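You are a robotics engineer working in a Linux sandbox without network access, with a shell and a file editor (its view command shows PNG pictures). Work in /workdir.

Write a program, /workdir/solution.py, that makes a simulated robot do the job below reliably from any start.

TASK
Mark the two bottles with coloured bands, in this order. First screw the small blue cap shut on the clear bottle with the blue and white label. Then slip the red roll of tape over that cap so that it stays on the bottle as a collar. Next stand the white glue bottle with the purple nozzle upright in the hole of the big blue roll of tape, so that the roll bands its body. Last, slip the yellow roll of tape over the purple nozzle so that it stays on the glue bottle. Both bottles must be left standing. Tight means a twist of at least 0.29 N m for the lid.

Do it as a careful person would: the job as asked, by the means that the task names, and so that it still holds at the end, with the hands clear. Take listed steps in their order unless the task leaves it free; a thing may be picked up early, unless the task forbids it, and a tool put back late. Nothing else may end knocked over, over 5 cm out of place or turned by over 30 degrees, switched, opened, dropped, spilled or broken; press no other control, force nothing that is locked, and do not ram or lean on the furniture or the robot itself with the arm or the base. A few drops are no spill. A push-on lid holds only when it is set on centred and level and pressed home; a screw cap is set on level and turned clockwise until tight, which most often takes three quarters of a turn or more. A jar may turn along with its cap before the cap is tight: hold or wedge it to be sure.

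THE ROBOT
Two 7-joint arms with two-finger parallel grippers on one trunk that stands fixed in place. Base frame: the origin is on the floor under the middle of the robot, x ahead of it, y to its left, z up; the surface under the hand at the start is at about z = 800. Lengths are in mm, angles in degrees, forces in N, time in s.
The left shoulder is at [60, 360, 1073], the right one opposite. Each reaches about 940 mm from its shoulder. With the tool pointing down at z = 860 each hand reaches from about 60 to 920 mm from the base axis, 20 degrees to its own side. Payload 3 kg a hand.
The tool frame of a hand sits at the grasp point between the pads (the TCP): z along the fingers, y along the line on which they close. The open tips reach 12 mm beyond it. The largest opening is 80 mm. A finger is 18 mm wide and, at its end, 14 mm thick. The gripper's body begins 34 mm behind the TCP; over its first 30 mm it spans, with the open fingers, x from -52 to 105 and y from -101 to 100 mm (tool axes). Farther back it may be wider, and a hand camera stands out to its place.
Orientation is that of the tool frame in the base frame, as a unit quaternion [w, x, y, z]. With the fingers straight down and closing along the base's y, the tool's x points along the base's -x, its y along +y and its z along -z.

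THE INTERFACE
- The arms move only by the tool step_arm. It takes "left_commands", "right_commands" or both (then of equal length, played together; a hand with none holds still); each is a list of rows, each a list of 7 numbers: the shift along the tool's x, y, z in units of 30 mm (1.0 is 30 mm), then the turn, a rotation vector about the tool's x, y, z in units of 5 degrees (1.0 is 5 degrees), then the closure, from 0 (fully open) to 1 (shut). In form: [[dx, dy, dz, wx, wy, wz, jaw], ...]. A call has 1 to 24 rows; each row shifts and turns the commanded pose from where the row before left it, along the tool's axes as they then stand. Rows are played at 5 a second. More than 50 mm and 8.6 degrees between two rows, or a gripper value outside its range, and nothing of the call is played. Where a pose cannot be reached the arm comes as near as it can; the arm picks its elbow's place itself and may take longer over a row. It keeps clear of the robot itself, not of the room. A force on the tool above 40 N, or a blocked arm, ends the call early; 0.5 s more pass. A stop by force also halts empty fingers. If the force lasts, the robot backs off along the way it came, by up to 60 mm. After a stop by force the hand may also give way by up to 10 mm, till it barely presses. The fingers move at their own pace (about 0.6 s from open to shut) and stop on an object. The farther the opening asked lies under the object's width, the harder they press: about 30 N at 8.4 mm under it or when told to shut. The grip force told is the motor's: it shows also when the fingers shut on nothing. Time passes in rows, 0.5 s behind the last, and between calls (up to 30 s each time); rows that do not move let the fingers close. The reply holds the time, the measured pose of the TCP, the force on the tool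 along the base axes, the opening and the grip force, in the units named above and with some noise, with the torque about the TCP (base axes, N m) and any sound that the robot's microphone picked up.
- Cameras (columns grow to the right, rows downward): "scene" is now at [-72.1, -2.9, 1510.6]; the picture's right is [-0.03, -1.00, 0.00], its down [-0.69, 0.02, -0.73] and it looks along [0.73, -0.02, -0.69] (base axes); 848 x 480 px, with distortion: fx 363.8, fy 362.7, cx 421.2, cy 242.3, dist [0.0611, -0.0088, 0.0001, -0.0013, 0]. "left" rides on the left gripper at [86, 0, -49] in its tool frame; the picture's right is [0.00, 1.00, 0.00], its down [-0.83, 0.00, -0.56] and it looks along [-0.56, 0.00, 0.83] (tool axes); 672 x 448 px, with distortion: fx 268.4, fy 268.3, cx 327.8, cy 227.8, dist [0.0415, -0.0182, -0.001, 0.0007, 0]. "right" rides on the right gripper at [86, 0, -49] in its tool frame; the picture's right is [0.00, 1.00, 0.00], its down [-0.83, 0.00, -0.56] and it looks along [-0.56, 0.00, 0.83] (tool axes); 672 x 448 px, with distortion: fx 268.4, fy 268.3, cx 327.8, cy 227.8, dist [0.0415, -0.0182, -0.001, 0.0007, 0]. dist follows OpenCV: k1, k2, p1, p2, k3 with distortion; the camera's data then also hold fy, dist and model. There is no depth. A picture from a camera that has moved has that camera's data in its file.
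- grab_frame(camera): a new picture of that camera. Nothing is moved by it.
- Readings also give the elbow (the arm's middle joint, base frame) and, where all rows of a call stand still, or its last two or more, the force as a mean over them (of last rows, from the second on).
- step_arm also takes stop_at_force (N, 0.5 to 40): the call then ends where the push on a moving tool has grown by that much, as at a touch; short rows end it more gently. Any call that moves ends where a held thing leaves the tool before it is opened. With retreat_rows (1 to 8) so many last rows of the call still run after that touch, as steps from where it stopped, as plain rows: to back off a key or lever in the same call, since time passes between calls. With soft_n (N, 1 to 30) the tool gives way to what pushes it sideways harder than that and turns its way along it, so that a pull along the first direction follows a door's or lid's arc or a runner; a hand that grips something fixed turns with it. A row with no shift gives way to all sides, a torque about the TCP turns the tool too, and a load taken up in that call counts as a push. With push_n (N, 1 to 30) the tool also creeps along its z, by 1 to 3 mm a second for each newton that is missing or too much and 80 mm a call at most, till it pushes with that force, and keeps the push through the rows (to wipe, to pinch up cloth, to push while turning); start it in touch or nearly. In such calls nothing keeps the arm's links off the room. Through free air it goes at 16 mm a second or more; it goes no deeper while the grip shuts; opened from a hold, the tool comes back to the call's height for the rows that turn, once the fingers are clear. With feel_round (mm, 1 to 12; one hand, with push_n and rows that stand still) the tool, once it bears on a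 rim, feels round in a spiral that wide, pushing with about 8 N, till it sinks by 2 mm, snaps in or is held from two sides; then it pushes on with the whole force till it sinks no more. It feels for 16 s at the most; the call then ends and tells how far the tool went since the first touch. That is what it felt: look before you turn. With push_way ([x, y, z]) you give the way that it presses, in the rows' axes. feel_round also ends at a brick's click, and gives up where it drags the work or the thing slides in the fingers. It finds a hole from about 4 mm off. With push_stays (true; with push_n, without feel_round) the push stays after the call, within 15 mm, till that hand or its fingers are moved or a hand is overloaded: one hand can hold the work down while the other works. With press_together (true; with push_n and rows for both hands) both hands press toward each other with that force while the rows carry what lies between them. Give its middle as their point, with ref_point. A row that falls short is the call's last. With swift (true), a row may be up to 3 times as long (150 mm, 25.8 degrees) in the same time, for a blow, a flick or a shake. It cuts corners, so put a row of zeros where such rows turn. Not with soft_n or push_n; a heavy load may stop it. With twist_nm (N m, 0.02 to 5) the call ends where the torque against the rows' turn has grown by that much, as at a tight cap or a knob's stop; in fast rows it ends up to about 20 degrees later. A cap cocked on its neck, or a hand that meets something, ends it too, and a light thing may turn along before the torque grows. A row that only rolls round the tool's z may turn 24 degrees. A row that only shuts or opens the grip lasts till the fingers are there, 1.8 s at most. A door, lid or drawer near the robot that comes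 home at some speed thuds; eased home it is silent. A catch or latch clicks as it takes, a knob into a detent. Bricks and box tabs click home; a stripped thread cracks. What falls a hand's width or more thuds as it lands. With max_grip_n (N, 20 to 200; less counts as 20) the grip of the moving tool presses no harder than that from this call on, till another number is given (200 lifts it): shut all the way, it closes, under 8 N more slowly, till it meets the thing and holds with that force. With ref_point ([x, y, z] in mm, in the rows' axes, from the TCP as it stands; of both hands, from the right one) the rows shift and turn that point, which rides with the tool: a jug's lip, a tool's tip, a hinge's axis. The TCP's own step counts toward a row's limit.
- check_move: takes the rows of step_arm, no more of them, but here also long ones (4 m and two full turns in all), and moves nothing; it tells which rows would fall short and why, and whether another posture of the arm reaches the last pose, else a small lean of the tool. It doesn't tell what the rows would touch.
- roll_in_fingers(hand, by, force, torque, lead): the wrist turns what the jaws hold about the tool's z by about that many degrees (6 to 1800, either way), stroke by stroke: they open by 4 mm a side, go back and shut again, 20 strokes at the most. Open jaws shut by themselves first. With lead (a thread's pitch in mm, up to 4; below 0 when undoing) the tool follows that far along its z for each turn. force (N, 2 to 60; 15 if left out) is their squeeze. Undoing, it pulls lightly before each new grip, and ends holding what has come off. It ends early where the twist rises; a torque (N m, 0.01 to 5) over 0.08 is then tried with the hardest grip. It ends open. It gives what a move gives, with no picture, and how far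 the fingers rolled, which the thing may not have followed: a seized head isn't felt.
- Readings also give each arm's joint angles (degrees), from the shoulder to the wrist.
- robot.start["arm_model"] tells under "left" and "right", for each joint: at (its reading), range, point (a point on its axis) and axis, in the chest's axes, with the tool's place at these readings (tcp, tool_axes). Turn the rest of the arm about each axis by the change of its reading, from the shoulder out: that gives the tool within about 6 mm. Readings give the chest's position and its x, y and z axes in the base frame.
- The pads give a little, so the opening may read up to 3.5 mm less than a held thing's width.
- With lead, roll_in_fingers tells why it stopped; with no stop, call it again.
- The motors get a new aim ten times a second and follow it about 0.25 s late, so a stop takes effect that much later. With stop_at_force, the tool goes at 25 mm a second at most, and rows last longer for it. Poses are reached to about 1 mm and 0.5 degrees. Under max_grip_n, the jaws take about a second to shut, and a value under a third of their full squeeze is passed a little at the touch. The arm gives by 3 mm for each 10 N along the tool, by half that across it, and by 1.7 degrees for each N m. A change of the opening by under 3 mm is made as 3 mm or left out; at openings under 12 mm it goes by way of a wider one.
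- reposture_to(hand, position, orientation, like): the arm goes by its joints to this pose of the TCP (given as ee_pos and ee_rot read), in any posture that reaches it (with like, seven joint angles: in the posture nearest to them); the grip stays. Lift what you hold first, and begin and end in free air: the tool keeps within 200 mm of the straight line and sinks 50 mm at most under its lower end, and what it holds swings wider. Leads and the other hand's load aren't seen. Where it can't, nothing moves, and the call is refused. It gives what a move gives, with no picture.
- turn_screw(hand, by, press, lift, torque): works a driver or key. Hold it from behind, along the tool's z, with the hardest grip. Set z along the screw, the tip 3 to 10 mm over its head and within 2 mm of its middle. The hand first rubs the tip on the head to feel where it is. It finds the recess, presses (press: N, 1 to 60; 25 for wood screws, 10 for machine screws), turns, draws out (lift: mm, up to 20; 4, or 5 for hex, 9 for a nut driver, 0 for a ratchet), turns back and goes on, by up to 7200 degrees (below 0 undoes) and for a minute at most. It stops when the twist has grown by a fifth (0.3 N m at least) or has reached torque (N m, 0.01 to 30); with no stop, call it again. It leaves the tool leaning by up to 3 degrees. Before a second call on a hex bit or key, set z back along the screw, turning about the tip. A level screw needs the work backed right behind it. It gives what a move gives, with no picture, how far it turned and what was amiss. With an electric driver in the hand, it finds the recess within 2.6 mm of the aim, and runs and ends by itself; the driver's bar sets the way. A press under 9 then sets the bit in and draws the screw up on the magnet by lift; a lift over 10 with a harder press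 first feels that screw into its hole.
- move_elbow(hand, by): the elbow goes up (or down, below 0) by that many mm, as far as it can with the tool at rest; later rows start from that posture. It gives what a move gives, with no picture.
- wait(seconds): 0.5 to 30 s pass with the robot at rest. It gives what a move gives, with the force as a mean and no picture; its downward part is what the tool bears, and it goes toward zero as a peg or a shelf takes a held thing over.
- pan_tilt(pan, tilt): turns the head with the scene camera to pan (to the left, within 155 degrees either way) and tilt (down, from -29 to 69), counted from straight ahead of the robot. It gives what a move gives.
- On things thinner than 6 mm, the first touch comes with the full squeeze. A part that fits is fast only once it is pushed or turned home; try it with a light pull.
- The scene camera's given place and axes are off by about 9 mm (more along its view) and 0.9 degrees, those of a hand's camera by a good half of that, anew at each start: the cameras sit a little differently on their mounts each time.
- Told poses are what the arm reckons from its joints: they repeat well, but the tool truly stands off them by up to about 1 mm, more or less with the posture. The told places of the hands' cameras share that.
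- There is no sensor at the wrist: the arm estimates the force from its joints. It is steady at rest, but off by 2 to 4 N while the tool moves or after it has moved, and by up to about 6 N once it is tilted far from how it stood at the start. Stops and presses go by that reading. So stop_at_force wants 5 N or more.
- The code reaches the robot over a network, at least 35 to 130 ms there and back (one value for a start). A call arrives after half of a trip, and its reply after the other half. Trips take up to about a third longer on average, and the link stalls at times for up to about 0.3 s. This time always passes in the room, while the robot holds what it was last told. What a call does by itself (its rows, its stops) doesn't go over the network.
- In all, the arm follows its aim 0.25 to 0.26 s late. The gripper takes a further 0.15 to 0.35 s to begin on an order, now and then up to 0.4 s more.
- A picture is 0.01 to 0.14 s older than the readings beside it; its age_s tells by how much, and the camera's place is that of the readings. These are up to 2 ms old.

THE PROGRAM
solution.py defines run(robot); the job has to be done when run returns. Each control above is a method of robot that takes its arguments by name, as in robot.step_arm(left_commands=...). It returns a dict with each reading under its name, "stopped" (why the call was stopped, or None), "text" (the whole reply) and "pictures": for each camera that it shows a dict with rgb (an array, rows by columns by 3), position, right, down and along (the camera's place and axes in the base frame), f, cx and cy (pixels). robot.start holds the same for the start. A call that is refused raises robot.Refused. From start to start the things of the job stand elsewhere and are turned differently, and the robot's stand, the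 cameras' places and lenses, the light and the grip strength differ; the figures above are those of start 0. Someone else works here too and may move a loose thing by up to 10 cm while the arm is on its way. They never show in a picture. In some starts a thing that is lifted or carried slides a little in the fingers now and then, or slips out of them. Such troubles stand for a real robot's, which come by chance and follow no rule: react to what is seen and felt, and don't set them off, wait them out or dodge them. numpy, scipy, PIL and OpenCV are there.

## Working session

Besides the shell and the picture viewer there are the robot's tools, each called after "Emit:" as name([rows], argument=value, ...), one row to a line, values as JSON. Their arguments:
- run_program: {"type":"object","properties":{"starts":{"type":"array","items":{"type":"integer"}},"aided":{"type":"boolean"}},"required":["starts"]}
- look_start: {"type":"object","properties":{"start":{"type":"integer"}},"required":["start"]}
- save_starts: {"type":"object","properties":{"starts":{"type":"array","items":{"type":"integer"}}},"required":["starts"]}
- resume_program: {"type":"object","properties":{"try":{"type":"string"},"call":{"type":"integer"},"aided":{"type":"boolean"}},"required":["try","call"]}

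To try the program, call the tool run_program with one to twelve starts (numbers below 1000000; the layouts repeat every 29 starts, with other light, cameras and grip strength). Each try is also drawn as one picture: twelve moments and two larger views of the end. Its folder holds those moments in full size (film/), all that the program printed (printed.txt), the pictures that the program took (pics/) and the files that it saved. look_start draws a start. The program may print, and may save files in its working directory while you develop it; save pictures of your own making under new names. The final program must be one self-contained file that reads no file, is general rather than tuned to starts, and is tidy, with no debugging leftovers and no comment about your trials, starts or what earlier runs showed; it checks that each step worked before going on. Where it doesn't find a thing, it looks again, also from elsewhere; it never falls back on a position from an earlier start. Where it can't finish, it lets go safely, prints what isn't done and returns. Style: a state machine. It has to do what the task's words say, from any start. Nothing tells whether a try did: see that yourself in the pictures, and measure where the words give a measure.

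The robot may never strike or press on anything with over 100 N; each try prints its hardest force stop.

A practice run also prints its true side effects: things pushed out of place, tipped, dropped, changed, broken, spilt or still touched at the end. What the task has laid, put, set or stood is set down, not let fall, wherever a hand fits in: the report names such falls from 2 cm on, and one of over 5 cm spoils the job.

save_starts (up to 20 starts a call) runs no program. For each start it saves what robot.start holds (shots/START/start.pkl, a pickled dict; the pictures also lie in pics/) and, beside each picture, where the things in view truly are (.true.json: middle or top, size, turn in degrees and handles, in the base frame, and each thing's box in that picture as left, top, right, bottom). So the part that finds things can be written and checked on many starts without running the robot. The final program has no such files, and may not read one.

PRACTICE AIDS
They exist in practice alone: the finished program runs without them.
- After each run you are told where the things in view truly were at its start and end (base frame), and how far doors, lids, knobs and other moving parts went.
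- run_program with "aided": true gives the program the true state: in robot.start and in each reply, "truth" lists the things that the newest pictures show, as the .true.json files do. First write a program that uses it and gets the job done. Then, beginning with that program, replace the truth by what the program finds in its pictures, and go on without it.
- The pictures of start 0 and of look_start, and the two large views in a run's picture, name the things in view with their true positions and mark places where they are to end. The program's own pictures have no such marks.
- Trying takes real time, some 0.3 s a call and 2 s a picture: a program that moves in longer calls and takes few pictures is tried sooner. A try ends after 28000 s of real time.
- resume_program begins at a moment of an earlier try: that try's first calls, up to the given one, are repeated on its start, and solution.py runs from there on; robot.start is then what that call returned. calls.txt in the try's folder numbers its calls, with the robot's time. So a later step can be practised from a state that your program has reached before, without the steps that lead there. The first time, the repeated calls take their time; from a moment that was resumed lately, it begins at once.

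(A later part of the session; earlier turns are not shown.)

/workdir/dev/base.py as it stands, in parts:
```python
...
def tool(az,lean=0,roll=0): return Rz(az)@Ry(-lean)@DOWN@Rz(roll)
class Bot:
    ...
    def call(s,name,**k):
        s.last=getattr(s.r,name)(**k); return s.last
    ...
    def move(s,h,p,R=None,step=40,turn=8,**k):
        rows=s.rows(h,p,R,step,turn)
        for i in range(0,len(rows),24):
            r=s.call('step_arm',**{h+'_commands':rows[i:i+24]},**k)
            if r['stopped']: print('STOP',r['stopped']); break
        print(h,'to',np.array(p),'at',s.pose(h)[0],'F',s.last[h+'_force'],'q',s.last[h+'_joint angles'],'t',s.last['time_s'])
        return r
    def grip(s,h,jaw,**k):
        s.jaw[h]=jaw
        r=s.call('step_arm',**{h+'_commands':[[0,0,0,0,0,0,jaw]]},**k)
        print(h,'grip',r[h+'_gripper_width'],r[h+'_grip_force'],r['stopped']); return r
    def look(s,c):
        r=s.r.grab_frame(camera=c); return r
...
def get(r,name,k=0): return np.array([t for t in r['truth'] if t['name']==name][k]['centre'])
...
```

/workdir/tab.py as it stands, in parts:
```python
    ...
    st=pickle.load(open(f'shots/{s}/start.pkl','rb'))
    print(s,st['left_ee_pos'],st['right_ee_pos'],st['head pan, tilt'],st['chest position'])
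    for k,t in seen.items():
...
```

View /workdir/v/a.png

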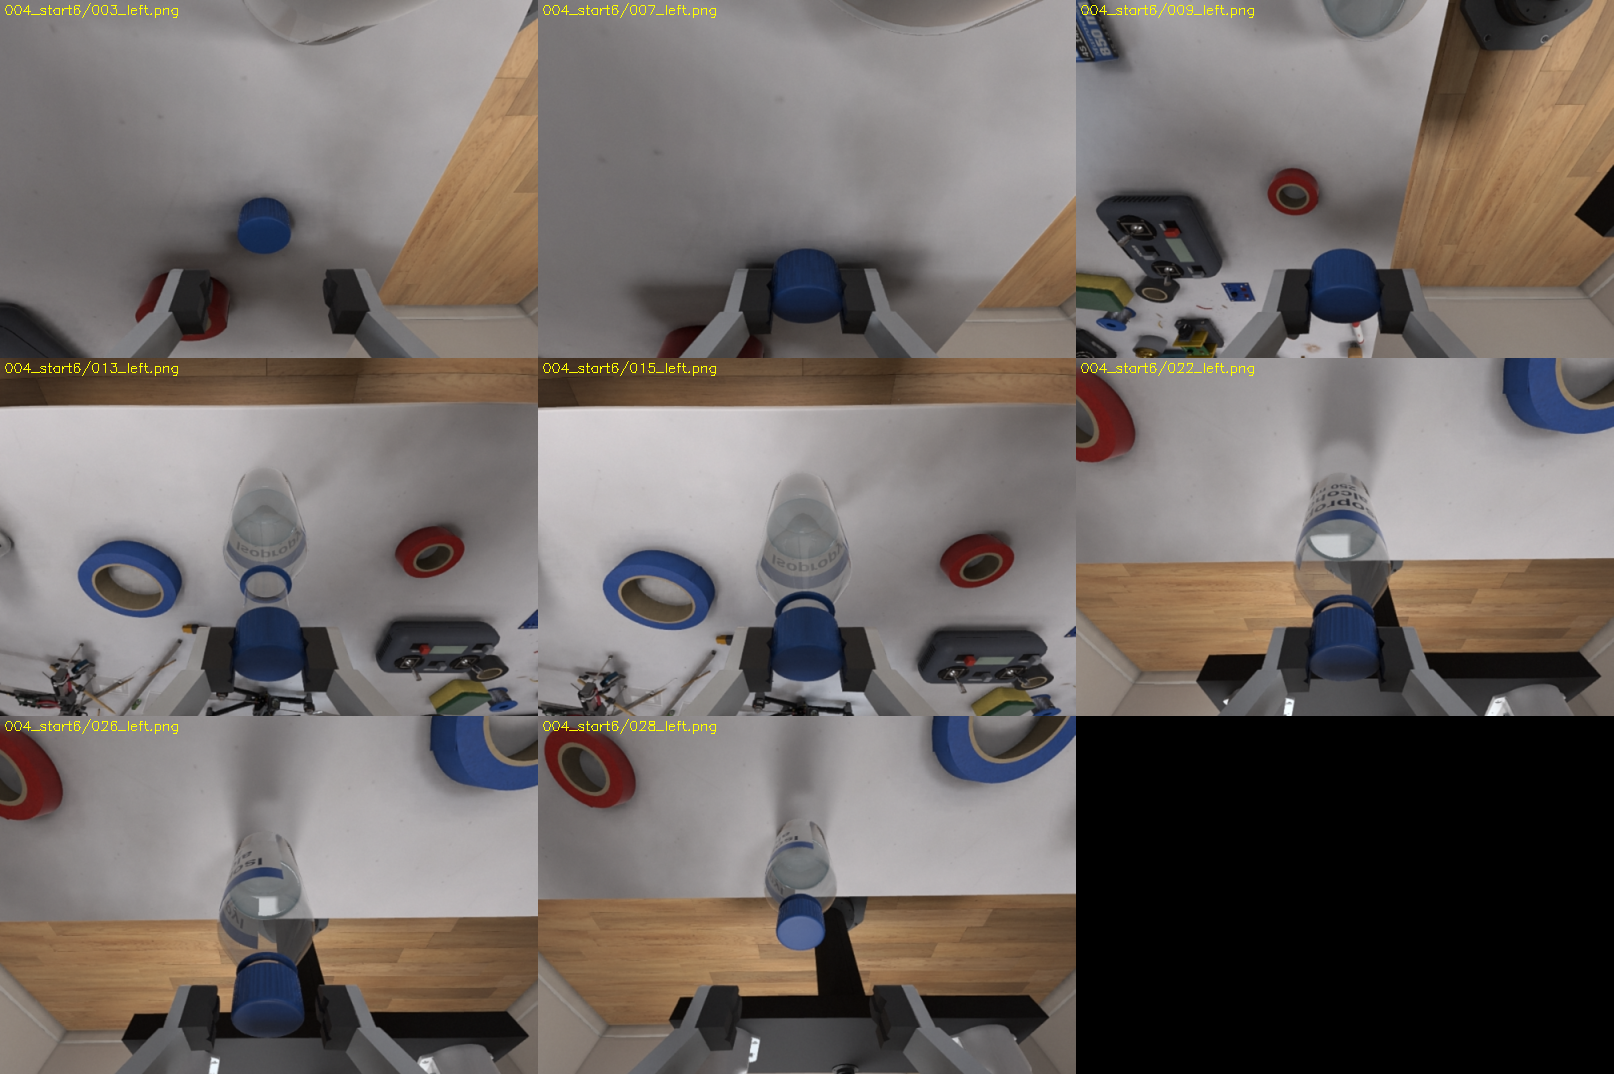

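```bash
cd /workdir; cat runs/004_start6/calls.txt; cat >> dev/base.py <<'E'
def rel(r,h='left'):
    T={t['name']:t for t in r['truth']}
    l=T.get('lid'); a=T.get('alcohol bottle')
    print('  t',r['time_s'],'pos',r[h+'_ee_pos'],'F',r[h+'_force'],'T',r[h+'_ft_torque'],'w',r[h+'_gripper_width'],r[h+'_grip_force'],'q7',r[h+'_joint angles'][6],'|',l and (l['centre'],l['yaw'],l['tilt']),a and (a['centre'],a['yaw'],a['tilt']),'rel',l and a and (l['yaw']-a['yaw'])%360,r['stopped'], [k for k in r if 'sound' in k or 'hear' in k])
E
cat dev/base.py > solution.py; cat >> solution.py <<'E'
def run(robot):
    b=Bot(robot)
    rel(robot.start)
    b.look('left')
    b.grip('left',0.45)
    r=b.call('step_arm',left_commands=[[0,0,0,0,0,-4.5,0.45]]*12); rel(r)
    b.grip('left',1.)
    r=b.call('step_arm',left_commands=[[0,0,0,0,0,0,1]]*8,push_n=28); rel(r)
    for i in range(16):
        r=b.call('step_arm',left_commands=[[0,0,0,0,0,1,1]]*4,push_n=28,twist_nm=0.4); rel(r)
        if r['stopped']: print(r['text'])
    b.look('left')
E
```

```text
1 3.0 s step_arm
2 4.6 s step_arm
3 4.7 s grab_frame
4 6.1 s step_arm
5 7.8 s step_arm
6 8.0 s grab_frame
7 9.6 s step_arm
8 9.7 s grab_frame
9 12.8 s step_arm
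10 13.6 s step_arm
11 13.7 s grab_frame
12 16.1 s step_arm
13 16.2 s grab_frame
14 17.8 s step_arm
15 19.0 s step_arm
16 20.2 s step_arm
17 21.6 s step_arm
18 22.8 s step_arm
19 22.9 s grab_frame
20 74.1 s roll_in_fingers
21 74.2 s grab_frame
22 75.8 s step_arm
23 75.9 s grab_frame
```

Emit:
resume_program(try="004_start6", call=18, aided=true)

```text
start 6: the program ran to its end; ended at 56 s after 22 calls; force stops 0; side effects: alcohol/cap is still touched; picture: runs/005_start6/film.png
truly, at the start (base frame, mm): alcohol bottle middle [655.0, 141.0, 874.0], turned 108.0 degrees; insulating tape middle [728.0, 332.0, 809.0], turned -109.0 degrees; glue bottle middle [701.0, -186.0, 887.0], turned -128.0 degrees; masking tape middle [770.0, -27.0, 812.0], turned -147.0 degrees; insulating tape middle [670.0, -301.0, 809.0], turned -148.0 degrees; lid middle [670.0, 250.0, 808.0], turned -90.0 degrees; arming switch middle [879.0, 370.0, 840.0], slid to 0.0 (shut 0.0, open 10.0)
truly, at the end (base frame, mm): alcohol bottle middle [657.0, 138.0, 874.0], turned -138.0 degrees; insulating tape middle [728.0, 332.0, 809.0], turned -109.0 degrees; glue bottle middle [701.0, -186.0, 887.0], turned -128.0 degrees; masking tape middle [770.0, -27.0, 812.0], turned -147.0 degrees; insulating tape middle [670.0, -301.0, 809.0], turned -148.0 degrees; lid middle [657.0, 138.0, 944.0], turned 44.0 degrees; flight battery middle [885.0, 150.0, 814.0], turned -90.0 degrees; red lead of the blue battery middle [896.0, 74.0, 804.0]; blue battery plug middle [885.0, 21.0, 804.0], turned 0.0 degrees; black lead of the blue battery middle [906.0, 75.0, 803.0]; arming switch middle [879.0, 370.0, 840.0], slid to 0.0 (shut 0.0, open 10.0); pitch stick middle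 [923.0, 367.0, 851.0], turned to 0.0 degrees (shut -26.0, open 26.0); radio transmitter middle [919.0, 410.0, 818.0], turned -90.0 degrees; thin bamboo skewer middle [999.0, -55.0, 809.0], turned 131.0 degrees; front left propeller middle [1059.0, 57.0, 835.0], turned -90.0 degrees; front left motor middle [1059.0, 57.0, 827.0], turned to -0.0 degrees (shut 0.0, open 360.0)
truly, parts that move: arming switch slides from 0 (shut) to 10 (open) mm: 0 at the start, 0 to 0 on the way, 0 at the end; pitch stick turns from -26 (shut) to 26 (open) degrees: 0 at the start, 0 to 0 on the way, 0 at the end; beeper switch slides from 0 (shut) to 10 (open) mm: 0 at the start, 0 to 0 on the way, 0 at the end; radio power switch slides from 0 (shut) to 10 (open) mm: 0 at the start, 0 to 0 on the way, 0 at the end; throttle stick turns from -26 (shut) to 26 (open) degrees: -26 at the start, -26 to -26 on the way, -26 at the end; front left motor turns from 0 (shut) to 360 (open) degrees: -0 at the start, -0 to -0 on the way, -0 at the end
.0, 944.0], -59.0, 0) ([656.0, 140.0, 874.0], 103.0, 0) rel 198.0 None []
  t 37.7 pos [658.2, 140.9, 947.2] F [-0.1, 0.8, 26.2] T [-0.07, 0.06, 0.05] w 27.1 26.0 q7 34.5 | ([658.0, 141.0, 944.0], -79.0, 0) ([658.0, 141.0, 874.0], 97.0, 0) rel 184.0 None []
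  t 39.1 pos [658.2, 139.8, 946.9] F [-0.8, -0.6, 27.5] T [-0.04, 0.04, 0.07] w 27.1 25.8 q7 15.5 | ([658.0, 139.0, 944.0], -98.0, 0) ([658.0, 139.0, 874.0], 79.0, 0) rel 183.0 None []
  t 40.6 pos [658.3, 139.8, 946.4] F [2.4, -0.4, 28.0] T [0.11, -0.03, -0.02] w 27.1 25.6 q7 -3.5 | ([658.0, 139.0, 944.0], -117.0, 0) ([658.0, 139.0, 874.0], 61.0, 0) rel 182.0 None []
  t 42.0 pos [658.2, 139.4, 946.4] F [1.0, -1.2, 25.7] T [-0.14, 0.05, 0.0] w 27.1 26.2 q7 -22.6 | ([658.0, 139.0, 944.0], -137.0, 0) ([658.0, 139.0, 874.0], 41.0, 0) rel 182.0 None []
  t 43.4 pos [658.1, 138.8, 946.3] F [-0.7, -2.5, 28.8] T [-0.17, 0.19, 0.04] w 27.1 26.1 q7 -41.7 | ([658.0, 138.0, 944.0], -157.0, 0) ([658.0, 138.0, 874.0], 21.0, 0) rel 182.0 None []
  t 44.9 pos [656.9, 138.4, 946.3] F [-0.6, -1.5, 28.8] T [-0.17, 0.47, -0.03] w 27.1 26.3 q7 -60.3 | ([657.0, 138.0, 944.0], -177.0, 0) ([657.0, 138.0, 874.0], 2.0, 0) rel 181.0 None []
  t 46.4 pos [657.2, 138.7, 946.3] F [-0.1, -2.9, 25.2] T [0.12, 0.27, 0.01] w 27.1 26.0 q7 -79.0 | ([657.0, 138.0, 944.0], 163.0, 0) ([657.0, 138.0, 874.0], -18.0, 0) rel 181.0 None []
  t 47.8 pos [657.3, 139.4, 946.1] F [-3.1, -1.1, 30.2] T [0.16, 0.12, -0.12] w 27.1 25.9 q7 -97.9 | ([657.0, 139.0, 944.0], 143.0, 0) ([657.0, 139.0, 874.0], -38.0, 0) rel 181.0 None []
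  t 49.6 pos [657.2, 139.3, 946.1] F [-1.2, -2.6, 28.0] T [0.14, 0.29, -0.19] w 27.1 26.3 q7 -116.4 | ([657.0, 139.0, 944.0], 123.0, 0) ([657.0, 138.0, 874.0], -58.0, 0) rel 181.0 None []
  t 51.4 pos [657.2, 139.4, 946.1] F [0.5, -0.2, 27.1] T [0.03, 0.22, -0.07] w 27.1 25.9 q7 -134.7 | ([657.0, 139.0, 944.0], 104.0, 0) ([657.0, 139.0, 874.0], -78.0, 0) rel 182.0 None []
  t 52.8 pos [657.1, 139.0, 946.1] F [1.0, -1.5, 26.6] T [-0.09, 0.12, 0.01] w 27.1 26.4 q7 -153.3 | ([657.0, 139.0, 944.0], 83.0, 0) ([657.0, 139.0, 874.0], -98.0, 0) rel 181.0 None []
  t 54.2 pos [657.1, 138.5, 946.2] F [-0.3, -2.3, 27.9] T [-0.25, 0.23, -0.04] w 27.1 26.0 q7 -172.0 | ([657.0, 138.0, 944.0], 63.0, 0) ([657.0, 138.0, 874.0], -118.0, 0) rel 181.0 None []
  t 55.8 pos [657.0, 138.3, 946.2] F [-0.3, -1.3, 27.3] T [-0.45, 0.18, -0.03] w 27.1 25.6 q7 -190.3 | ([657.0, 138.0, 944.0], 44.0, 0) ([657.0, 138.0, 874.0], -138.0, 0) rel 182.0 None []
```

```bash
cd /workdir; cat > dev/cam.py <<'E'
import numpy as np, cv2, json
def load(path):
    d=json.load(open(path.replace('.png','.json'))); d['rgb']=cv2.imread(path)[:,:,::-1].copy()
    for k in('position','right','down','along','dist'): d[k]=np.array(d[k],float)
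    return d
def proj(d,P):
    P=np.atleast_2d(P)-d['position']; x=P@d['right'];y=P@d['down'];z=P@d['along']
    x=x/z;y=y/z;k1,k2,p1,p2,k3=d['dist'];r=x*x+y*y;g=1+k1*r+k2*r*r+k3*r**3
    return np.c_[d['f']*(x*g+2*p1*x*y+p2*(r+2*x*x))+d['cx'],d['fy']*(y*g+p1*(r+2*y*y)+2*p2*x*y)+d['cy']]
def rect(d,o,u,v,ur,vr,s):
    U,V=np.meshgrid(np.arange(*ur,1/s),np.arange(*vr,1/s))
    P=np.array(o,float)+U.reshape(-1,1)*np.array(u)+V.reshape(-1,1)*np.array(v)
    uv=proj(d,P).astype(np.float32).reshape(*U.shape,2)
    return cv2.remap(d['rgb'],uv[...,0],uv[...,1],cv2.INTER_CUBIC)
def grid(im,ur,vr,s,st=10):
    im=im.copy()
    for u in range(int(np.ceil(ur[0]/st)*st),ur[1],st):
        im[::3,int((u-ur[0])*s)]=(0,255,0); cv2.putText(im,str(u),(int((u-ur[0])*s)+2,12),0,.4,(255,255,0))
    for v in range(int(np.ceil(vr[0]/st)*st),vr[1],st):
        im[int((v-vr[0])*s),::3]=(0,255,0); cv2.putText(im,str(v),(0,int((v-vr[0])*s)-2),0,.4,(255,255,0))
    return im
E
cat dev/base.py > solution.py; cat >> solution.py <<'E'
def run(robot):
    b=Bot(robot)
    b.move('left',[560,141,1050],tool(0,0,0))
    b.move('left',[500,141,930],tool(0,50,0)); b.look('left')
    b.move('left',[540,141,980],tool(0,50,0)); b.look('left')
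    b.move('left',[540,141,1050],tool(0,0,0))
    b.move('left',[760,332,1050],tool(0,0,0))
    b.move('left',[780,332,880],tool(0,0,0)); b.look('left')
    b.move('left',[740,141,1050],tool(0,0,0));b.move('left',[740,141,1000],tool(0,0,0)); b.look('left')
    b.move('left',[600,300,1100],tool(0,0,0))
    b.move('right',[560,-186,1050],tool(0,0,0))
    b.move('right',[540,-186,940],tool(0,50,0)); b.look('right')
    b.move('right',[590,-186,990],tool(0,50,0)); b.look('right')
    b.move('right',[590,-186,1050],tool(0,0,0))
    b.move('right',[785,-186,1050],tool(0,0,0));b.move('right',[785,-186,1000],tool(0,0,0)); b.look('right')
    b.move('right',[770,-60,1000],tool(0,0,0));b.move('right',[770,-27,900],tool(60,0,0)); b.look('right')
E
```

```text
(no output)
```

Emit:
run_program(starts=[6])

```text
start 6: the program ran to its end; ended at 34 s after 25 calls; force stops 0; side effects: none; picture: runs/006_start6/film.png
truly, at the start (base frame, mm): alcohol bottle middle [655.0, 141.0, 874.0], turned 108.0 degrees; insulating tape middle [728.0, 332.0, 809.0], turned -109.0 degrees; glue bottle middle [701.0, -186.0, 887.0], turned -128.0 degrees; masking tape middle [770.0, -27.0, 812.0], turned -147.0 degrees; insulating tape middle [670.0, -301.0, 809.0], turned -148.0 degrees; lid middle [670.0, 250.0, 808.0], turned -90.0 degrees; arming switch middle [879.0, 370.0, 840.0], slid to 0.0 (shut 0.0, open 10.0)
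truly, at the end (base frame, mm): alcohol bottle middle [655.0, 141.0, 874.0], turned 108.0 degrees; insulating tape middle [728.0, 332.0, 809.0], turned -109.0 degrees; glue bottle middle [701.0, -186.0, 887.0], turned -128.0 degrees; masking tape middle [770.0, -27.0, 812.0], turned -147.0 degrees; blue battery plug middle [885.0, 21.0, 804.0], turned 0.0 degrees; red lead of the blue battery middle [896.0, 74.0, 804.0]; black lead of the blue battery middle [906.0, 75.0, 803.0]; flight battery middle [885.0, 150.0, 814.0], turned -90.0 degrees; thin bamboo skewer middle [999.0, -55.0, 809.0], turned 131.0 degrees; right tricopter motor middle [960.0, -179.0, 822.0], turned to -0.0 degrees (shut 0.0, open 360.0); lid middle [670.0, 250.0, 808.0], turned -90.0 degrees; front left propeller middle [1059.0, 57.0, 835.0], turned -90.0 degrees; front left motor middle [1059.0, 57.0, 827.0], turned to -0.0 degrees (shut 0.0, open 360.0); white cable tie middle [1040.0, -128.0, 802.0], turned 130.0 degrees; tricopter frame middle [1049.0, -305.0, 835.0], turned 180.0 degrees; flight camera middle [1068.0, 157.0, 842.0], turned to 17.0 degrees (shut 0.0, open 50.0)
truly, parts that move: arming switch slides from 0 (shut) to 10 (open) mm: 0 at the start, 0 to 0 on the way, 0 at the end; pitch stick turns from -26 (shut) to 26 (open) degrees: 0 at the start, 0 to 0 on the way, 0 at the end; beeper switch slides from 0 (shut) to 10 (open) mm: 0 at the start, 0 to 0 on the way, 0 at the end; throttle stick turns from -26 (shut) to 26 (open) degrees: -26 at the start, -26 to -26 on the way, -26 at the end; radio power switch slides from 0 (shut) to 10 (open) mm: 0 at the start, 0 to 0 on the way, 0 at the end; flight camera turns from 0 (shut) to 50 (open) degrees: 17 at the start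, 17 to 17 on the way, 17 at the end; right tricopter motor turns from 0 (shut) to 360 (open) degrees: -0 at the start, -0 to -0 on the way, -0 at the end; tail tricopter motor turns from 0 (shut) to 360 (open) degrees: -0 at the start, -0 to -0 on the way, -0 at the end
left to [ 560  141 1050] at [ 559.6  141.5 1050.7] F [0.7, 1.4, 0.2] q [11.3, 0.9, 12.4, 120.6, -0.4, 58.6, 23.9] t 1.4
left to [500 141 930] at [499.8 140.8 929.1] F [-0.1, 1.2, -0.2] q [-66.2, -40.8, 99.7, 159.6, -9.2, -26.2, 60.5] t 4.5
left to [540 141 980] at [540.5 140.6 980.5] F [-0.5, 1.3, -0.3] q [-64.9, -34.1, 91.4, 154.1, -13.3, -19.1, 54.8] t 5.7
left to [ 540  141 1050] at [ 539.8  140.2 1050.4] F [-0.7, -1.3, 0.2] q [-23.2, -3.2, 47.3, 124.3, 2.3, 57.9, 22.7] t 7.8
left to [ 760  332 1050] at [ 759.   333.8 1048. ] F [-0.5, -0.1, 0.6] q [-22.9, 32.5, 33.2, 81.3, -17.8, 71.6, 11.8] t 10.0
left to [780 332 880] at [780.3 332.6 880.7] F [-0.4, 0.2, -0.1] q [-20.3, 47.1, 29.6, 82.9, -25.5, 56.6, 15.6] t 11.6
left to [ 740  141 1050] at [ 740.1  140.8 1048.8] F [0.4, 0.6, 0.1] q [-7.3, 36.7, 35.8, 75.7, -21.6, 74.7, 29.1] t 13.8
left to [ 740  141 1000] at [ 739.7  139.9 1000.4] F [0.0, -0.2, -1.4] q [-7.7, 38.0, 34.7, 80.9, -22.3, 67.7, 29.7] t 14.9
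left to [ 600  300 1100] at [ 601.   300.6 1099.9] F [0.4, -1.0, -0.5] q [-30.5, -2.5, 36.2, 116.7, 1.8, 65.0, 4.9] t 16.9
right to [ 560 -186 1050] at [ 559.6 -186.2 1050.6] F [-1.2, -0.8, 0.4] q [10.1, -1.9, 9.0, 123.9, 0.3, 58.1, 18.9] t 18.3
right to [ 540 -186  940] at [ 540.5 -186.5  939.8] F [-0.2, 1.0, -0.3] q [-64.6, -56.2, 101.6, 140.9, 132.5, 15.8, -68.0] t 23.0
right to [ 590 -186  990] at [ 590.  -185.9  990.4] F [-0.1, 1.1, 0.5] q [-70.9, -48.3, 99.6, 134.4, 116.2, 12.1, -61.9] t 24.2
right to [ 590 -186 1050] at [ 590.1 -185.1 1050.1] F [0.1, 0.1, 0.9] q [-82.3, -37.6, 88.7, 115.7, 40.3, 70.5, -9.8] t 26.4
right to [ 785 -186 1050] at [ 784.6 -185.7 1049.6] F [-0.6, -0.2, -0.3] q [-133.4, -55.8, 116.4, 61.0, 48.0, 87.3, -4.8] t 28.7
right to [ 785 -186 1000] at [ 784.9 -186.7  999.9] F [-0.3, -1.0, 0.4] q [-131.3, -58.2, 117.0, 66.2, 49.6, 82.0, -6.6] t 29.8
right to [ 770  -60 1000] at [769.6 -61.9 999.5] F [-0.5, -0.7, -0.6] q [-128.9, -62.5, 118.8, 54.1, 51.1, 85.7, 5.5] t 32.1
right to [770 -27 900] at [770.7 -27.  900.1] F [-0.7, -0.6, -0.7] q [-130.5, -68.8, 127.1, 52.2, 49.7, 77.2, -51.3] t 34.3
```

```bash
cd /workdir; ls runs/006_start6/pics/*.png; cat > dev/m1.py <<'E'
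import sys; sys.path.insert(0,'dev')
from cam import *
import glob
fs=sorted(glob.glob('runs/006_start6/pics/*.png'))[3:]
L=[load(f) for f in fs]
for f,d in zip(fs,L): print(f,d['position'],d['along'])
def side(d,c):
    w=np.array([c[0]-d['position'][0],c[1]-d['position'][1],0]);w/=np.linalg.norm(w)
    im=rect(d,[c[0],c[1],800],[w[1],-w[0],0],[0,0,-1],(-45,45),(-185,10),5)
    return grid(im,(-45,45),(-185,10),5)
def top(d,c,z,r=40,s=6):
    return grid(rect(d,[c[0],c[1],z],[0,-1,0],[-1,0,0],(-r,r),(-r,r),s),(-r,r),(-r,r),s)
A=np.hstack([side(L[0],(655,141)),side(L[1],(655,141)),side(L[4],(701,-186)),side(L[5],(701,-186))])
B=np.hstack([top(L[2],(728,332),819,37.5 and 36,6.25) if 0 else top(L[2],(728,332),819,45,5),top(L[3],(655,141),931,45,5),top(L[6],(701,-186),945,45,5),top(L[7],(770,-27),825,75,3)])
cv2.imwrite('v/a.png',np.vstack([A,B])[:,:,::-1])
E
python3 dev/m1.py
```

```text
runs/006_start6/pics/000_left.png
runs/006_start6/pics/000_right.png
runs/006_start6/pics/000_scene.png
runs/006_start6/pics/003_left.png
runs/006_start6/pics/006_left.png
runs/006_start6/pics/011_left.png
runs/006_start6/pics/014_left.png
runs/006_start6/pics/020_right.png
runs/006_start6/pics/022_right.png
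runs/006_start6/pics/027_right.png
runs/006_start6/pics/031_right.png
runs/006_start6/pics/003_left.png [408.2 139.7 896.5] [ 0.9944 -0.002  -0.1056]
runs/006_start6/pics/006_left.png [448.2 140.3 946.7] [ 0.9951 -0.0024 -0.0984]
runs/006_start6/pics/011_left.png [694.6 331.8 930.1] [ 5.631e-01  4.000e-04 -8.264e-01]
runs/006_start6/pics/014_left.png [ 653.7  139.8 1050. ] [ 0.5661  0.0009 -0.8244]
runs/006_start6/pics/020_right.png [ 448.  -185.6  904.1] [ 0.9953 -0.0018 -0.0965]
runs/006_start6/pics/022_right.png [ 497.6 -185.2  955.1] [ 0.9947 -0.0027 -0.1031]
runs/006_start6/pics/027_right.png [ 699.3 -185.3 1048.5] [ 0.5603 -0.0047 -0.8283]
runs/006_start6/pics/031_right.png [ 728.9 -101.7  948.4] [ 0.2776  0.4895 -0.8267]
```

View /workdir/v/a.png

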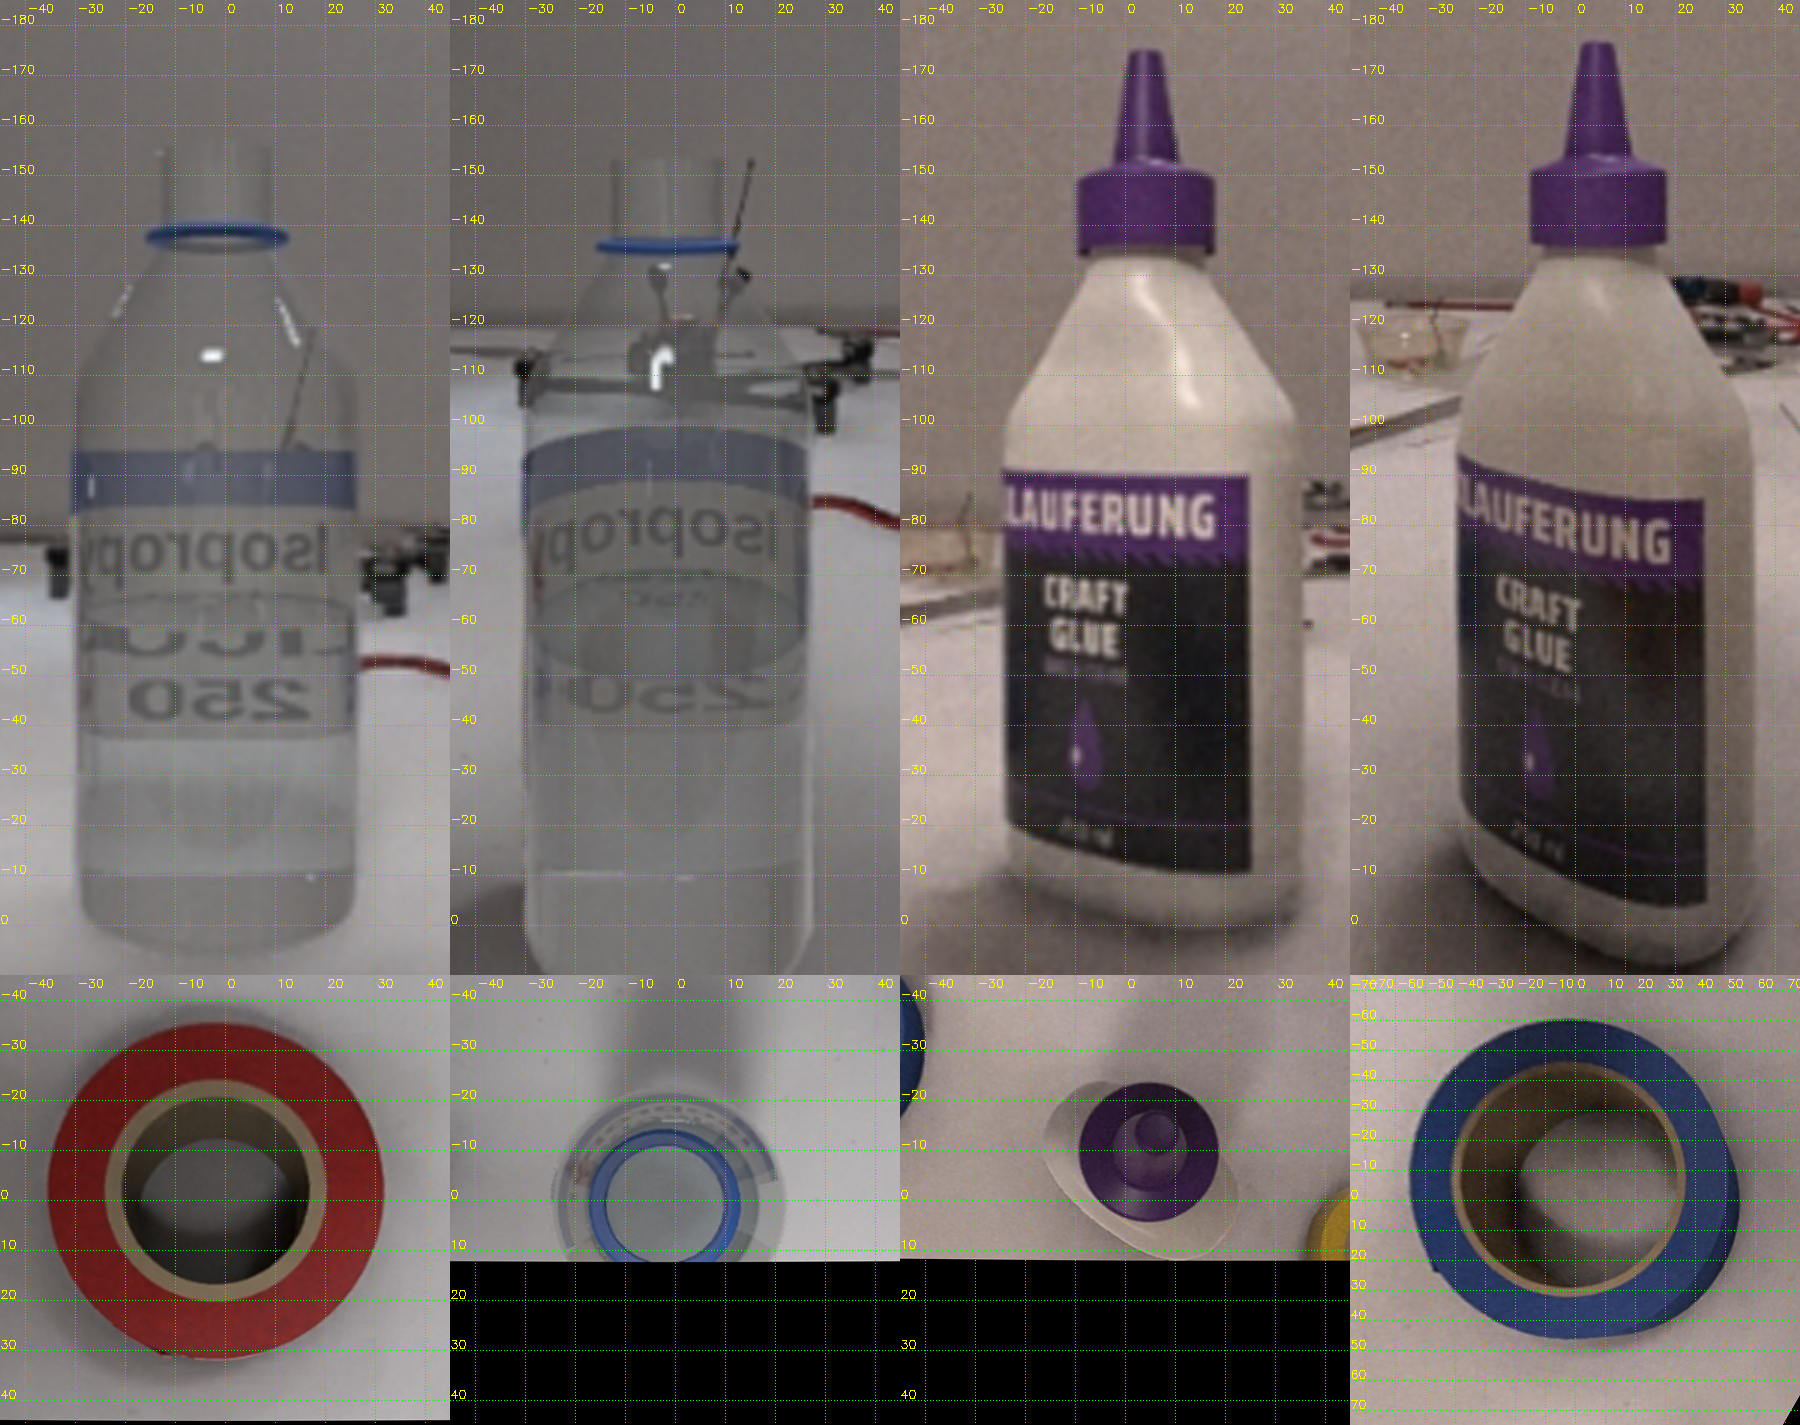

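```bash
cd /workdir; cat > dev/kin.py <<'E'
import numpy as np
from scipy.spatial.transform import Rotation as Rot
def skew(a): return np.array([[0,-a[2],a[1]],[a[2],0,-a[0]],[-a[1],a[0],0]])
class Kin:
    def __init__(s,start,hand):
        m=start['arm_model'][hand]; o=np.array(start['chest position']); A=np.array(start['chest axes']).T
        s.q0=np.radians(m['at']); s.lo,s.hi=np.radians(m['range']).T
        s.pt=np.array(m['point'])@A.T+o; s.ax=np.array(m['axis'])@A.T; s.ax/=np.linalg.norm(s.ax,axis=1)[:,None]
        s.tcp=A@m['tcp']+o; s.R=A@np.array(m['tool_axes']).T
        s.K=[skew(a) for a in s.ax]; s.K2=[k@k for k in s.K]
    def fk(s,q):
        R=np.eye(3);t=np.zeros(3);P=np.empty((7,3));X=np.empty((7,3))
        for i in range(7):
            P[i]=R@s.pt[i]+t; X[i]=R@s.ax[i]; d=q[i]-s.q0[i]
            R=R@(np.eye(3)+np.sin(d)*s.K[i]+(1-np.cos(d))*s.K2[i]); t=P[i]-R@s.pt[i]
        return R@s.tcp+t,R@s.R,P,X
    def ik(s,p,R,q,pref=None,it=60):
        q=np.array(q,float)
        for k in range(it):
            p1,R1,P,X=s.fk(q)
            e=np.r_[(p-p1)/300,Rot.from_matrix(R@R1.T).as_rotvec()]
            J=np.vstack([np.cross(X,p1-P).T/300,X.T])
            Ji=J.T@np.linalg.inv(J@J.T+1e-3*np.eye(6))
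            dq=Ji@e
            if pref is not None and k<it-15: dq+=(np.eye(7)-Ji@J)@(pref-q)*0.2
            dq*=min(1,0.3/np.abs(dq).max()); q=np.clip(q+dq,s.lo+.08,s.hi-.08)
        return q,np.linalg.norm(e[:3])*300,np.degrees(np.linalg.norm(e[3:]))
E
cat > dev/k1.py <<'E'
import sys; sys.path.insert(0,'dev')
from base import *; from kin import *
st=pickle.load(open('shots/6/start.pkl','rb'))
K={h:Kin(st,h) for h in('left','right')}
print(K['right'].fk(np.radians([-130.5, -68.8, 127.1, 52.2, 49.7, 77.2, -51.3]))[:2])
print(K['left'].fk(np.radians([-66.2, -40.8, 99.7, 159.6, -9.2, -26.2, 60.5]))[:2])
for h,azs in(('right',(-30,0,30,60,80,100)),('left',(-110,-90,-60))):
  for B in((622,14),(655,141),(790,170),(790,40)):
    for az in azs:
        best=[]
        for q5 in(-120,-60,0,60,120):
          for q7 in (-150,-90,0,90):
            pref=np.radians([20,20,0,110,q5,40,q7])
            q,e,a=K[h].ik(np.array([*B,895.]),tool(az,70),pref,pref)
            if e<1 and a<1:
                qd=np.degrees(q)
                if all(np.abs(qd-b).max()>40 for b in best): best.append(qd)
        for qd in best[:2]:
            _,_,P,X=K[h].fk(np.radians(qd)); print(h,B,az,qd.round(),'W',P[4].round(),'ax6',X[5].round(1),'E',P[3].round())
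E
python3 dev/k1.py
```

```text
(array([770.81, -27.04, 900.41]), array([[-0.49, -0.87, -0.  ],
       [-0.87,  0.49, -0.  ],
       [ 0.  ,  0.  , -1.  ]]))
(array([499.72, 141.09, 928.81]), array([[-0.65, -0.  ,  0.76],
       [-0.  ,  1.  , -0.  ],
       [-0.76, -0.01, -0.65]]))
right (622, 14) -30 [107.  83. -73. 110.   8.  26.  91.] W [410.  35. 967.] ax6 [-0.3  0.2 -0.9] E [  42.  -34. 1085.]
right (622, 14) 0 [ -25.   70.   71.  122. -153.   83.  114.] W [ 440.  -66. 1001.] ax6 [-0.3 -0.4 -0.9] E [ 370. -419. 1158.]
right (622, 14) 0 [101.  83. -68.  95. 159.  -8. -71.] W [418.  97. 939.] ax6 [0.3 0.3 0.9] E [  75.  -34. 1078.]
right (622, 14) 60 [ -38.   88.   72.  102. -159.    4.   69.] W [ 591. -205.  936.] ax6 [-0.5 -0.1 -0.9] E [ 357. -495. 1061.]
right (622, 14) 60 [  21.   29.    9.  116.  134.   40. -157.] W [ 509. -114. 1042.] ax6 [ 0.9 -0.3  0.4] E [ 266. -268. 1309.]
right (622, 14) 80 [  -7.   38.   36.  112.   95.   38. -147.] W [ 545. -144. 1035.] ax6 [0.9 0.  0.5] E [ 312. -343. 1280.]
right (622, 14) 80 [-41.  86.  70. 118. -30.   2. -67.] W [ 507. -175.  933.] ax6 [-0.3  0.4  0.9] E [ 350. -510. 1067.]
right (622, 14) 100 [-42.  94.  78. 107. -29.  34. -79.] W [ 572. -199.  950.] ax6 [-0.3  0.3  0.9] E [ 347. -510. 1031.]
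right (622, 14) 100 [ -30.   63.   62.  107.   33.   35. -118.] W [ 577. -177. 1005.] ax6 [0.4 0.4 0.8] E [ 355. -447. 1184.]
right (655, 141) -30 [ 93.  87. -73.  76.   5.  47.  93.] W [444. 161. 971.] ax6 [-0.3  0.1 -0.9] E [ 120.  -39. 1065.]
right (655, 141) 0 [ 99.  88. -71.  97.  28.   2.  64.] W [447.  62. 929.] ax6 [-0.3  0.4 -0.8] E [  88.  -35. 1055.]
right (655, 141) 30 [  44.   43.   -4.   91. -157.   24. -195.] W [ 523.   38. 1046.] ax6 [ 0.4 -0.9 -0.2] E [ 263. -174. 1249.]
right (655, 141) 30 [  -8.   65.   59.   97. -159.   41.  114.] W [ 537.  -19. 1000.] ax6 [-0.1 -0.5 -0.9] E [ 372. -334. 1167.]
right (655, 141) 60 [ -14.   86.   69.   78. -159.    2.   79.] W [630. -76. 950.] ax6 [-0.3 -0.2 -0.9] E [ 386. -361. 1067.]
right (655, 141) 60 [ -3.  69.  48.  99. -25. -28. -34.] W [502. -24. 897.] ax6 [-0.6  0.6  0.5] E [ 377. -313. 1133.]
right (655, 141) 80 [-17.  82.  71.  98.   3.   1. -89.] W [534. -36. 964.] ax6 [0.  0.3 0.9] E [ 386. -378. 1088.]
right (655, 141) 80 [   9.   50.   33.   90.   92.   29. -139.] W [ 568.  -18. 1028.] ax6 [0.8 0.1 0.6] E [ 336. -269. 1222.]
right (655, 141) 100 [ -11.   73.   61.   85.   24.   33. -107.] W [604. -57. 989.] ax6 [0.2 0.4 0.9] E [ 382. -349. 1128.]
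right (655, 141) 100 [-19.  94.  79.  85. -22.  33. -80.] W [604. -71. 952.] ax6 [-0.2  0.3  0.9] E [ 383. -385. 1034.]
right (790, 170) 0 [  31.   73.   21.   46. -110.   44.  108.] W [605.  86. 991.] ax6 [-0.3 -0.3 -0.9] E [ 325. -170. 1093.]
right (790, 170) 0 [ 62.  82. -56.  51. -27.  18.  94.] W [598.  82. 972.] ax6 [-0.3 -0.1 -0.9] E [ 268. -109. 1069.]
right (790, 170) 30 [  14.   82.   46.   42. -141.   14.   96.] W [668.  -2. 974.] ax6 [-0.2 -0.3 -0.9] E [ 357. -225. 1061.]
right (790, 170) 30 [ 44.  80.  -9.  46.  31. -17. -17.] W [584.  81. 887.] ax6 [-0.4  0.9  0.3] E [ 302. -143. 1045.]
right (790, 170) 60 [  6.  90.  66.  56. -14.  -0. -62.] W [618.  28. 927.] ax6 [-0.3  0.5  0.8] E [ 366. -251. 1040.]
right (790, 170) 60 [  17.   77.   46.   50.   58.    7. -110.] W [626.  52. 993.] ax6 [0.5 0.1 0.9] E [ 351. -212. 1088.]
right (790, 170) 80 [ 10.  87.  59.  42.  16.  31. -91.] W [670.  -6. 967.] ax6 [0.1 0.3 0.9] E [ 360. -233. 1048.]
right (790, 170) 80 [  26.   77.   12.   37.   72.   42. -103.] W [673.   0. 985.] ax6 [0.3 0.3 0.9] E [ 345. -200. 1064.]
right (790, 40) -30 [ 75.  90. -74.  67.   8.  37.  88.] W [576.  62. 963.] ax6 [-0.3  0.2 -0.9] E [ 219.  -76. 1050.]
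right (790, 40) -30 [ 58.  67. -35.  64. -52.  47. 113.] W [591.  61. 998.] ax6 [-0.5 -0.2 -0.9] E [ 269. -117. 1135.]
right (790, 40) 0 [ 75.  87. -65.  82.  40.  -6.  41.] W [573. -18. 904.] ax6 [-0.2  0.8 -0.6] E [ 214.  -73. 1054.]
right (790, 40) 60 [-19.  87.  68.  84. -23.  -4. -60.] W [ 619. -104.  924.] ax6 [-0.3  0.5  0.8] E [ 385. -389. 1059.]
right (790, 40) 60 [   4.   58.   33.   75.   95.   20. -137.] W [ 651.  -79. 1026.] ax6 [ 0.7 -0.2  0.6] E [ 361. -293. 1181.]
right (790, 40) 80 [ -14.   77.   61.   74.   23.   27. -102.] W [ 672. -131.  982.] ax6 [0.3 0.3 0.9] E [ 385. -369. 1104.]
right (790, 40) 80 [   0.   63.   34.   70.   63.   39. -118.] W [ 682. -124. 1004.] ax6 [0.5 0.2 0.8] E [ 372. -312. 1156.]
right (790, 40) 100 [  -2.   83.   54.   43.   19.   63. -101.] W [ 738. -161.  982.] ax6 [0.1 0.4 0.9] E [ 382. -307. 1061.]
right (790, 40) 100 [  13.   75.   10.   39.   65.   73. -110.] W [ 741. -156.  994.] ax6 [0.3 0.4 0.9] E [ 375. -272. 1076.]
left (622, 14) -110 [-43.  94.  79. 101. -25.  50. -86.] W [607. 229. 960.] ax6 [ 0.2  0.3 -0.9] E [ 346.  513. 1033.]
left (622, 14) -110 [ -24.   55.   50.  100.   38.   54. -123.] W [ 614.  206. 1011.] ax6 [-0.4  0.5 -0.8] E [ 350.  419. 1210.]
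left (622, 14) -90 [ -31.   54.   60.  113.   56.   30. -132.] W [ 556.  189. 1021.] ax6 [-0.7  0.3 -0.7] E [ 338.  445. 1223.]
left (622, 14) -90 [-46.  86.  73. 117. -18.  18. -82.] W [535. 213. 954.] ax6 [ 0.1  0.3 -0.9] E [ 337.  532. 1069.]
left (622, 14) -60 [ -42.   87.   71.  104. -159.    2.   69.] W [590. 233. 936.] ax6 [ 0.5 -0.1  0.9] E [ 348.  514. 1064.]
left (622, 14) -60 [  18.   28.    9.  119.  131.   42. -157.] W [ 509.  141. 1042.] ax6 [-0.9 -0.3 -0.4] E [ 264.  281. 1316.]
left (655, 141) -110 [-52.  89.  77.  98. -17.  62. -95.] W [638. 352. 972.] ax6 [ 0.   0.3 -0.9] E [ 317.  561. 1060.]
left (655, 141) -110 [ -27.   50.   39.   96.   40.   70. -128.] W [ 650.  330. 1017.] ax6 [-0.5  0.5 -0.7] E [ 337.  443. 1225.]
left (655, 141) -90 [-61.  94.  77. 114. -30.  36. -79.] W [569. 342. 951.] ax6 [ 0.2  0.3 -0.9] E [ 281.  597. 1030.]
left (655, 141) -90 [ -27.   41.   38.  110.   64.   54. -136.] W [ 594.  314. 1025.] ax6 [-0.7  0.2 -0.7] E [ 310.  433. 1270.]
left (655, 141) -60 [-41.  64.  46. 113. -85. -28.   5.] W [550. 340. 884.] ax6 [0.9 0.5 0.1] E [ 333.  518. 1158.]
left (655, 141) -60 [ -51.   81.   63.  102. -143.  -13.   52.] W [609. 360. 915.] ax6 [0.7 0.1 0.7] E [ 318.  560. 1089.]
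left (790, 170) -110 [ -17.   94.   77.   30.  -11.   94. -102.] W [773. 376. 983.] ax6 [-0.1  0.4 -0.9] E [ 384.  376. 1034.]
left (790, 170) -110 [  -8.   84.   31.   26.   34.   98. -110.] W [775. 371. 995.] ax6 [-0.2  0.4 -0.9] E [ 384.  364. 1036.]
left (790, 170) -90 [ -29.   67.   48.   76.   32.   57. -114.] W [709. 352. 999.] ax6 [-0.4  0.3 -0.9] E [ 362.  459. 1148.]
left (790, 170) -90 [-42.  90.  76.  78. -12.  53. -92.] W [702. 364. 968.] ax6 [-0.   0.3 -0.9] E [ 348.  512. 1053.]
left (790, 170) -60 [-49.  88.  72. 101. -21.   7. -73.] W [615. 304. 941.] ax6 [ 0.1  0.4 -0.9] E [ 329.  545. 1060.]
left (790, 170) -60 [ -10.   44.   21.   95.   94.   41. -137.] W [ 652.  289. 1026.] ax6 [-0.8 -0.2 -0.6] E [ 337.  377. 1245.]
left (790, 40) -90 [ -19.   72.   54.   72.   28.   47. -108.] W [706. 225. 991.] ax6 [-0.3  0.3 -0.9] E [ 380.  401. 1122.]
left (790, 40) -90 [-28.  93.  78.  73. -15.  45. -87.] W [702. 236. 962.] ax6 [ 0.1  0.3 -0.9] E [ 375.  439. 1041.]
left (790, 40) -60 [-31.  87.  70.  93. -25.  -1. -63.] W [618. 181. 928.] ax6 [ 0.2  0.5 -0.8] E [ 372.  457. 1060.]
left (790, 40) -60 [  -1.   51.   27.   86.   99.   29. -138.] W [ 653.  160. 1027.] ax6 [-0.8 -0.2 -0.6] E [ 352.  326. 1216.]
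```

```bash
cd /workdir; cat dev/base.py > solution.py; cat >> solution.py <<'E'
def run(robot):
    b=Bot(robot)
    b.move('left',[600,200,1120],tool(0))
    b.move('right',[600,-150,1200],tool(0))
    b.move('right',[600,-30,1220],tool(90,56,0)); 
    b.look('right'); print(b.last['left_ee_pos'],b.last['left_ee_rot'],b.last['left_joint angles'])
    b.move('left',[600,200,1120],tool(0,0,90));b.look('right'); print(b.last['left_ee_pos'],b.last['left_ee_rot'],b.last['left_joint angles'])
    b.move('left',[600,200,1120],tool(0,0,180));b.look('right'); print(b.last['left_ee_pos'],b.last['left_ee_rot'],b.last['left_joint angles'])
    b.move('left',[600,200,1120],tool(0,0,90))
    b.move('left',[600,200,1120],tool(0,0,-85));b.grip('left',0.65);b.look('right'); print(b.last['left_ee_pos'],b.last['left_ee_rot'],b.last['left_joint angles'])
    b.move('right',[560,-250,1250],tool(0))
    robot.pan_tilt(pan=0,tilt=20)
    b.move('left',[600,200,1120],tool(0,0,0));b.look('scene')
E
```

```text
(no output)
```

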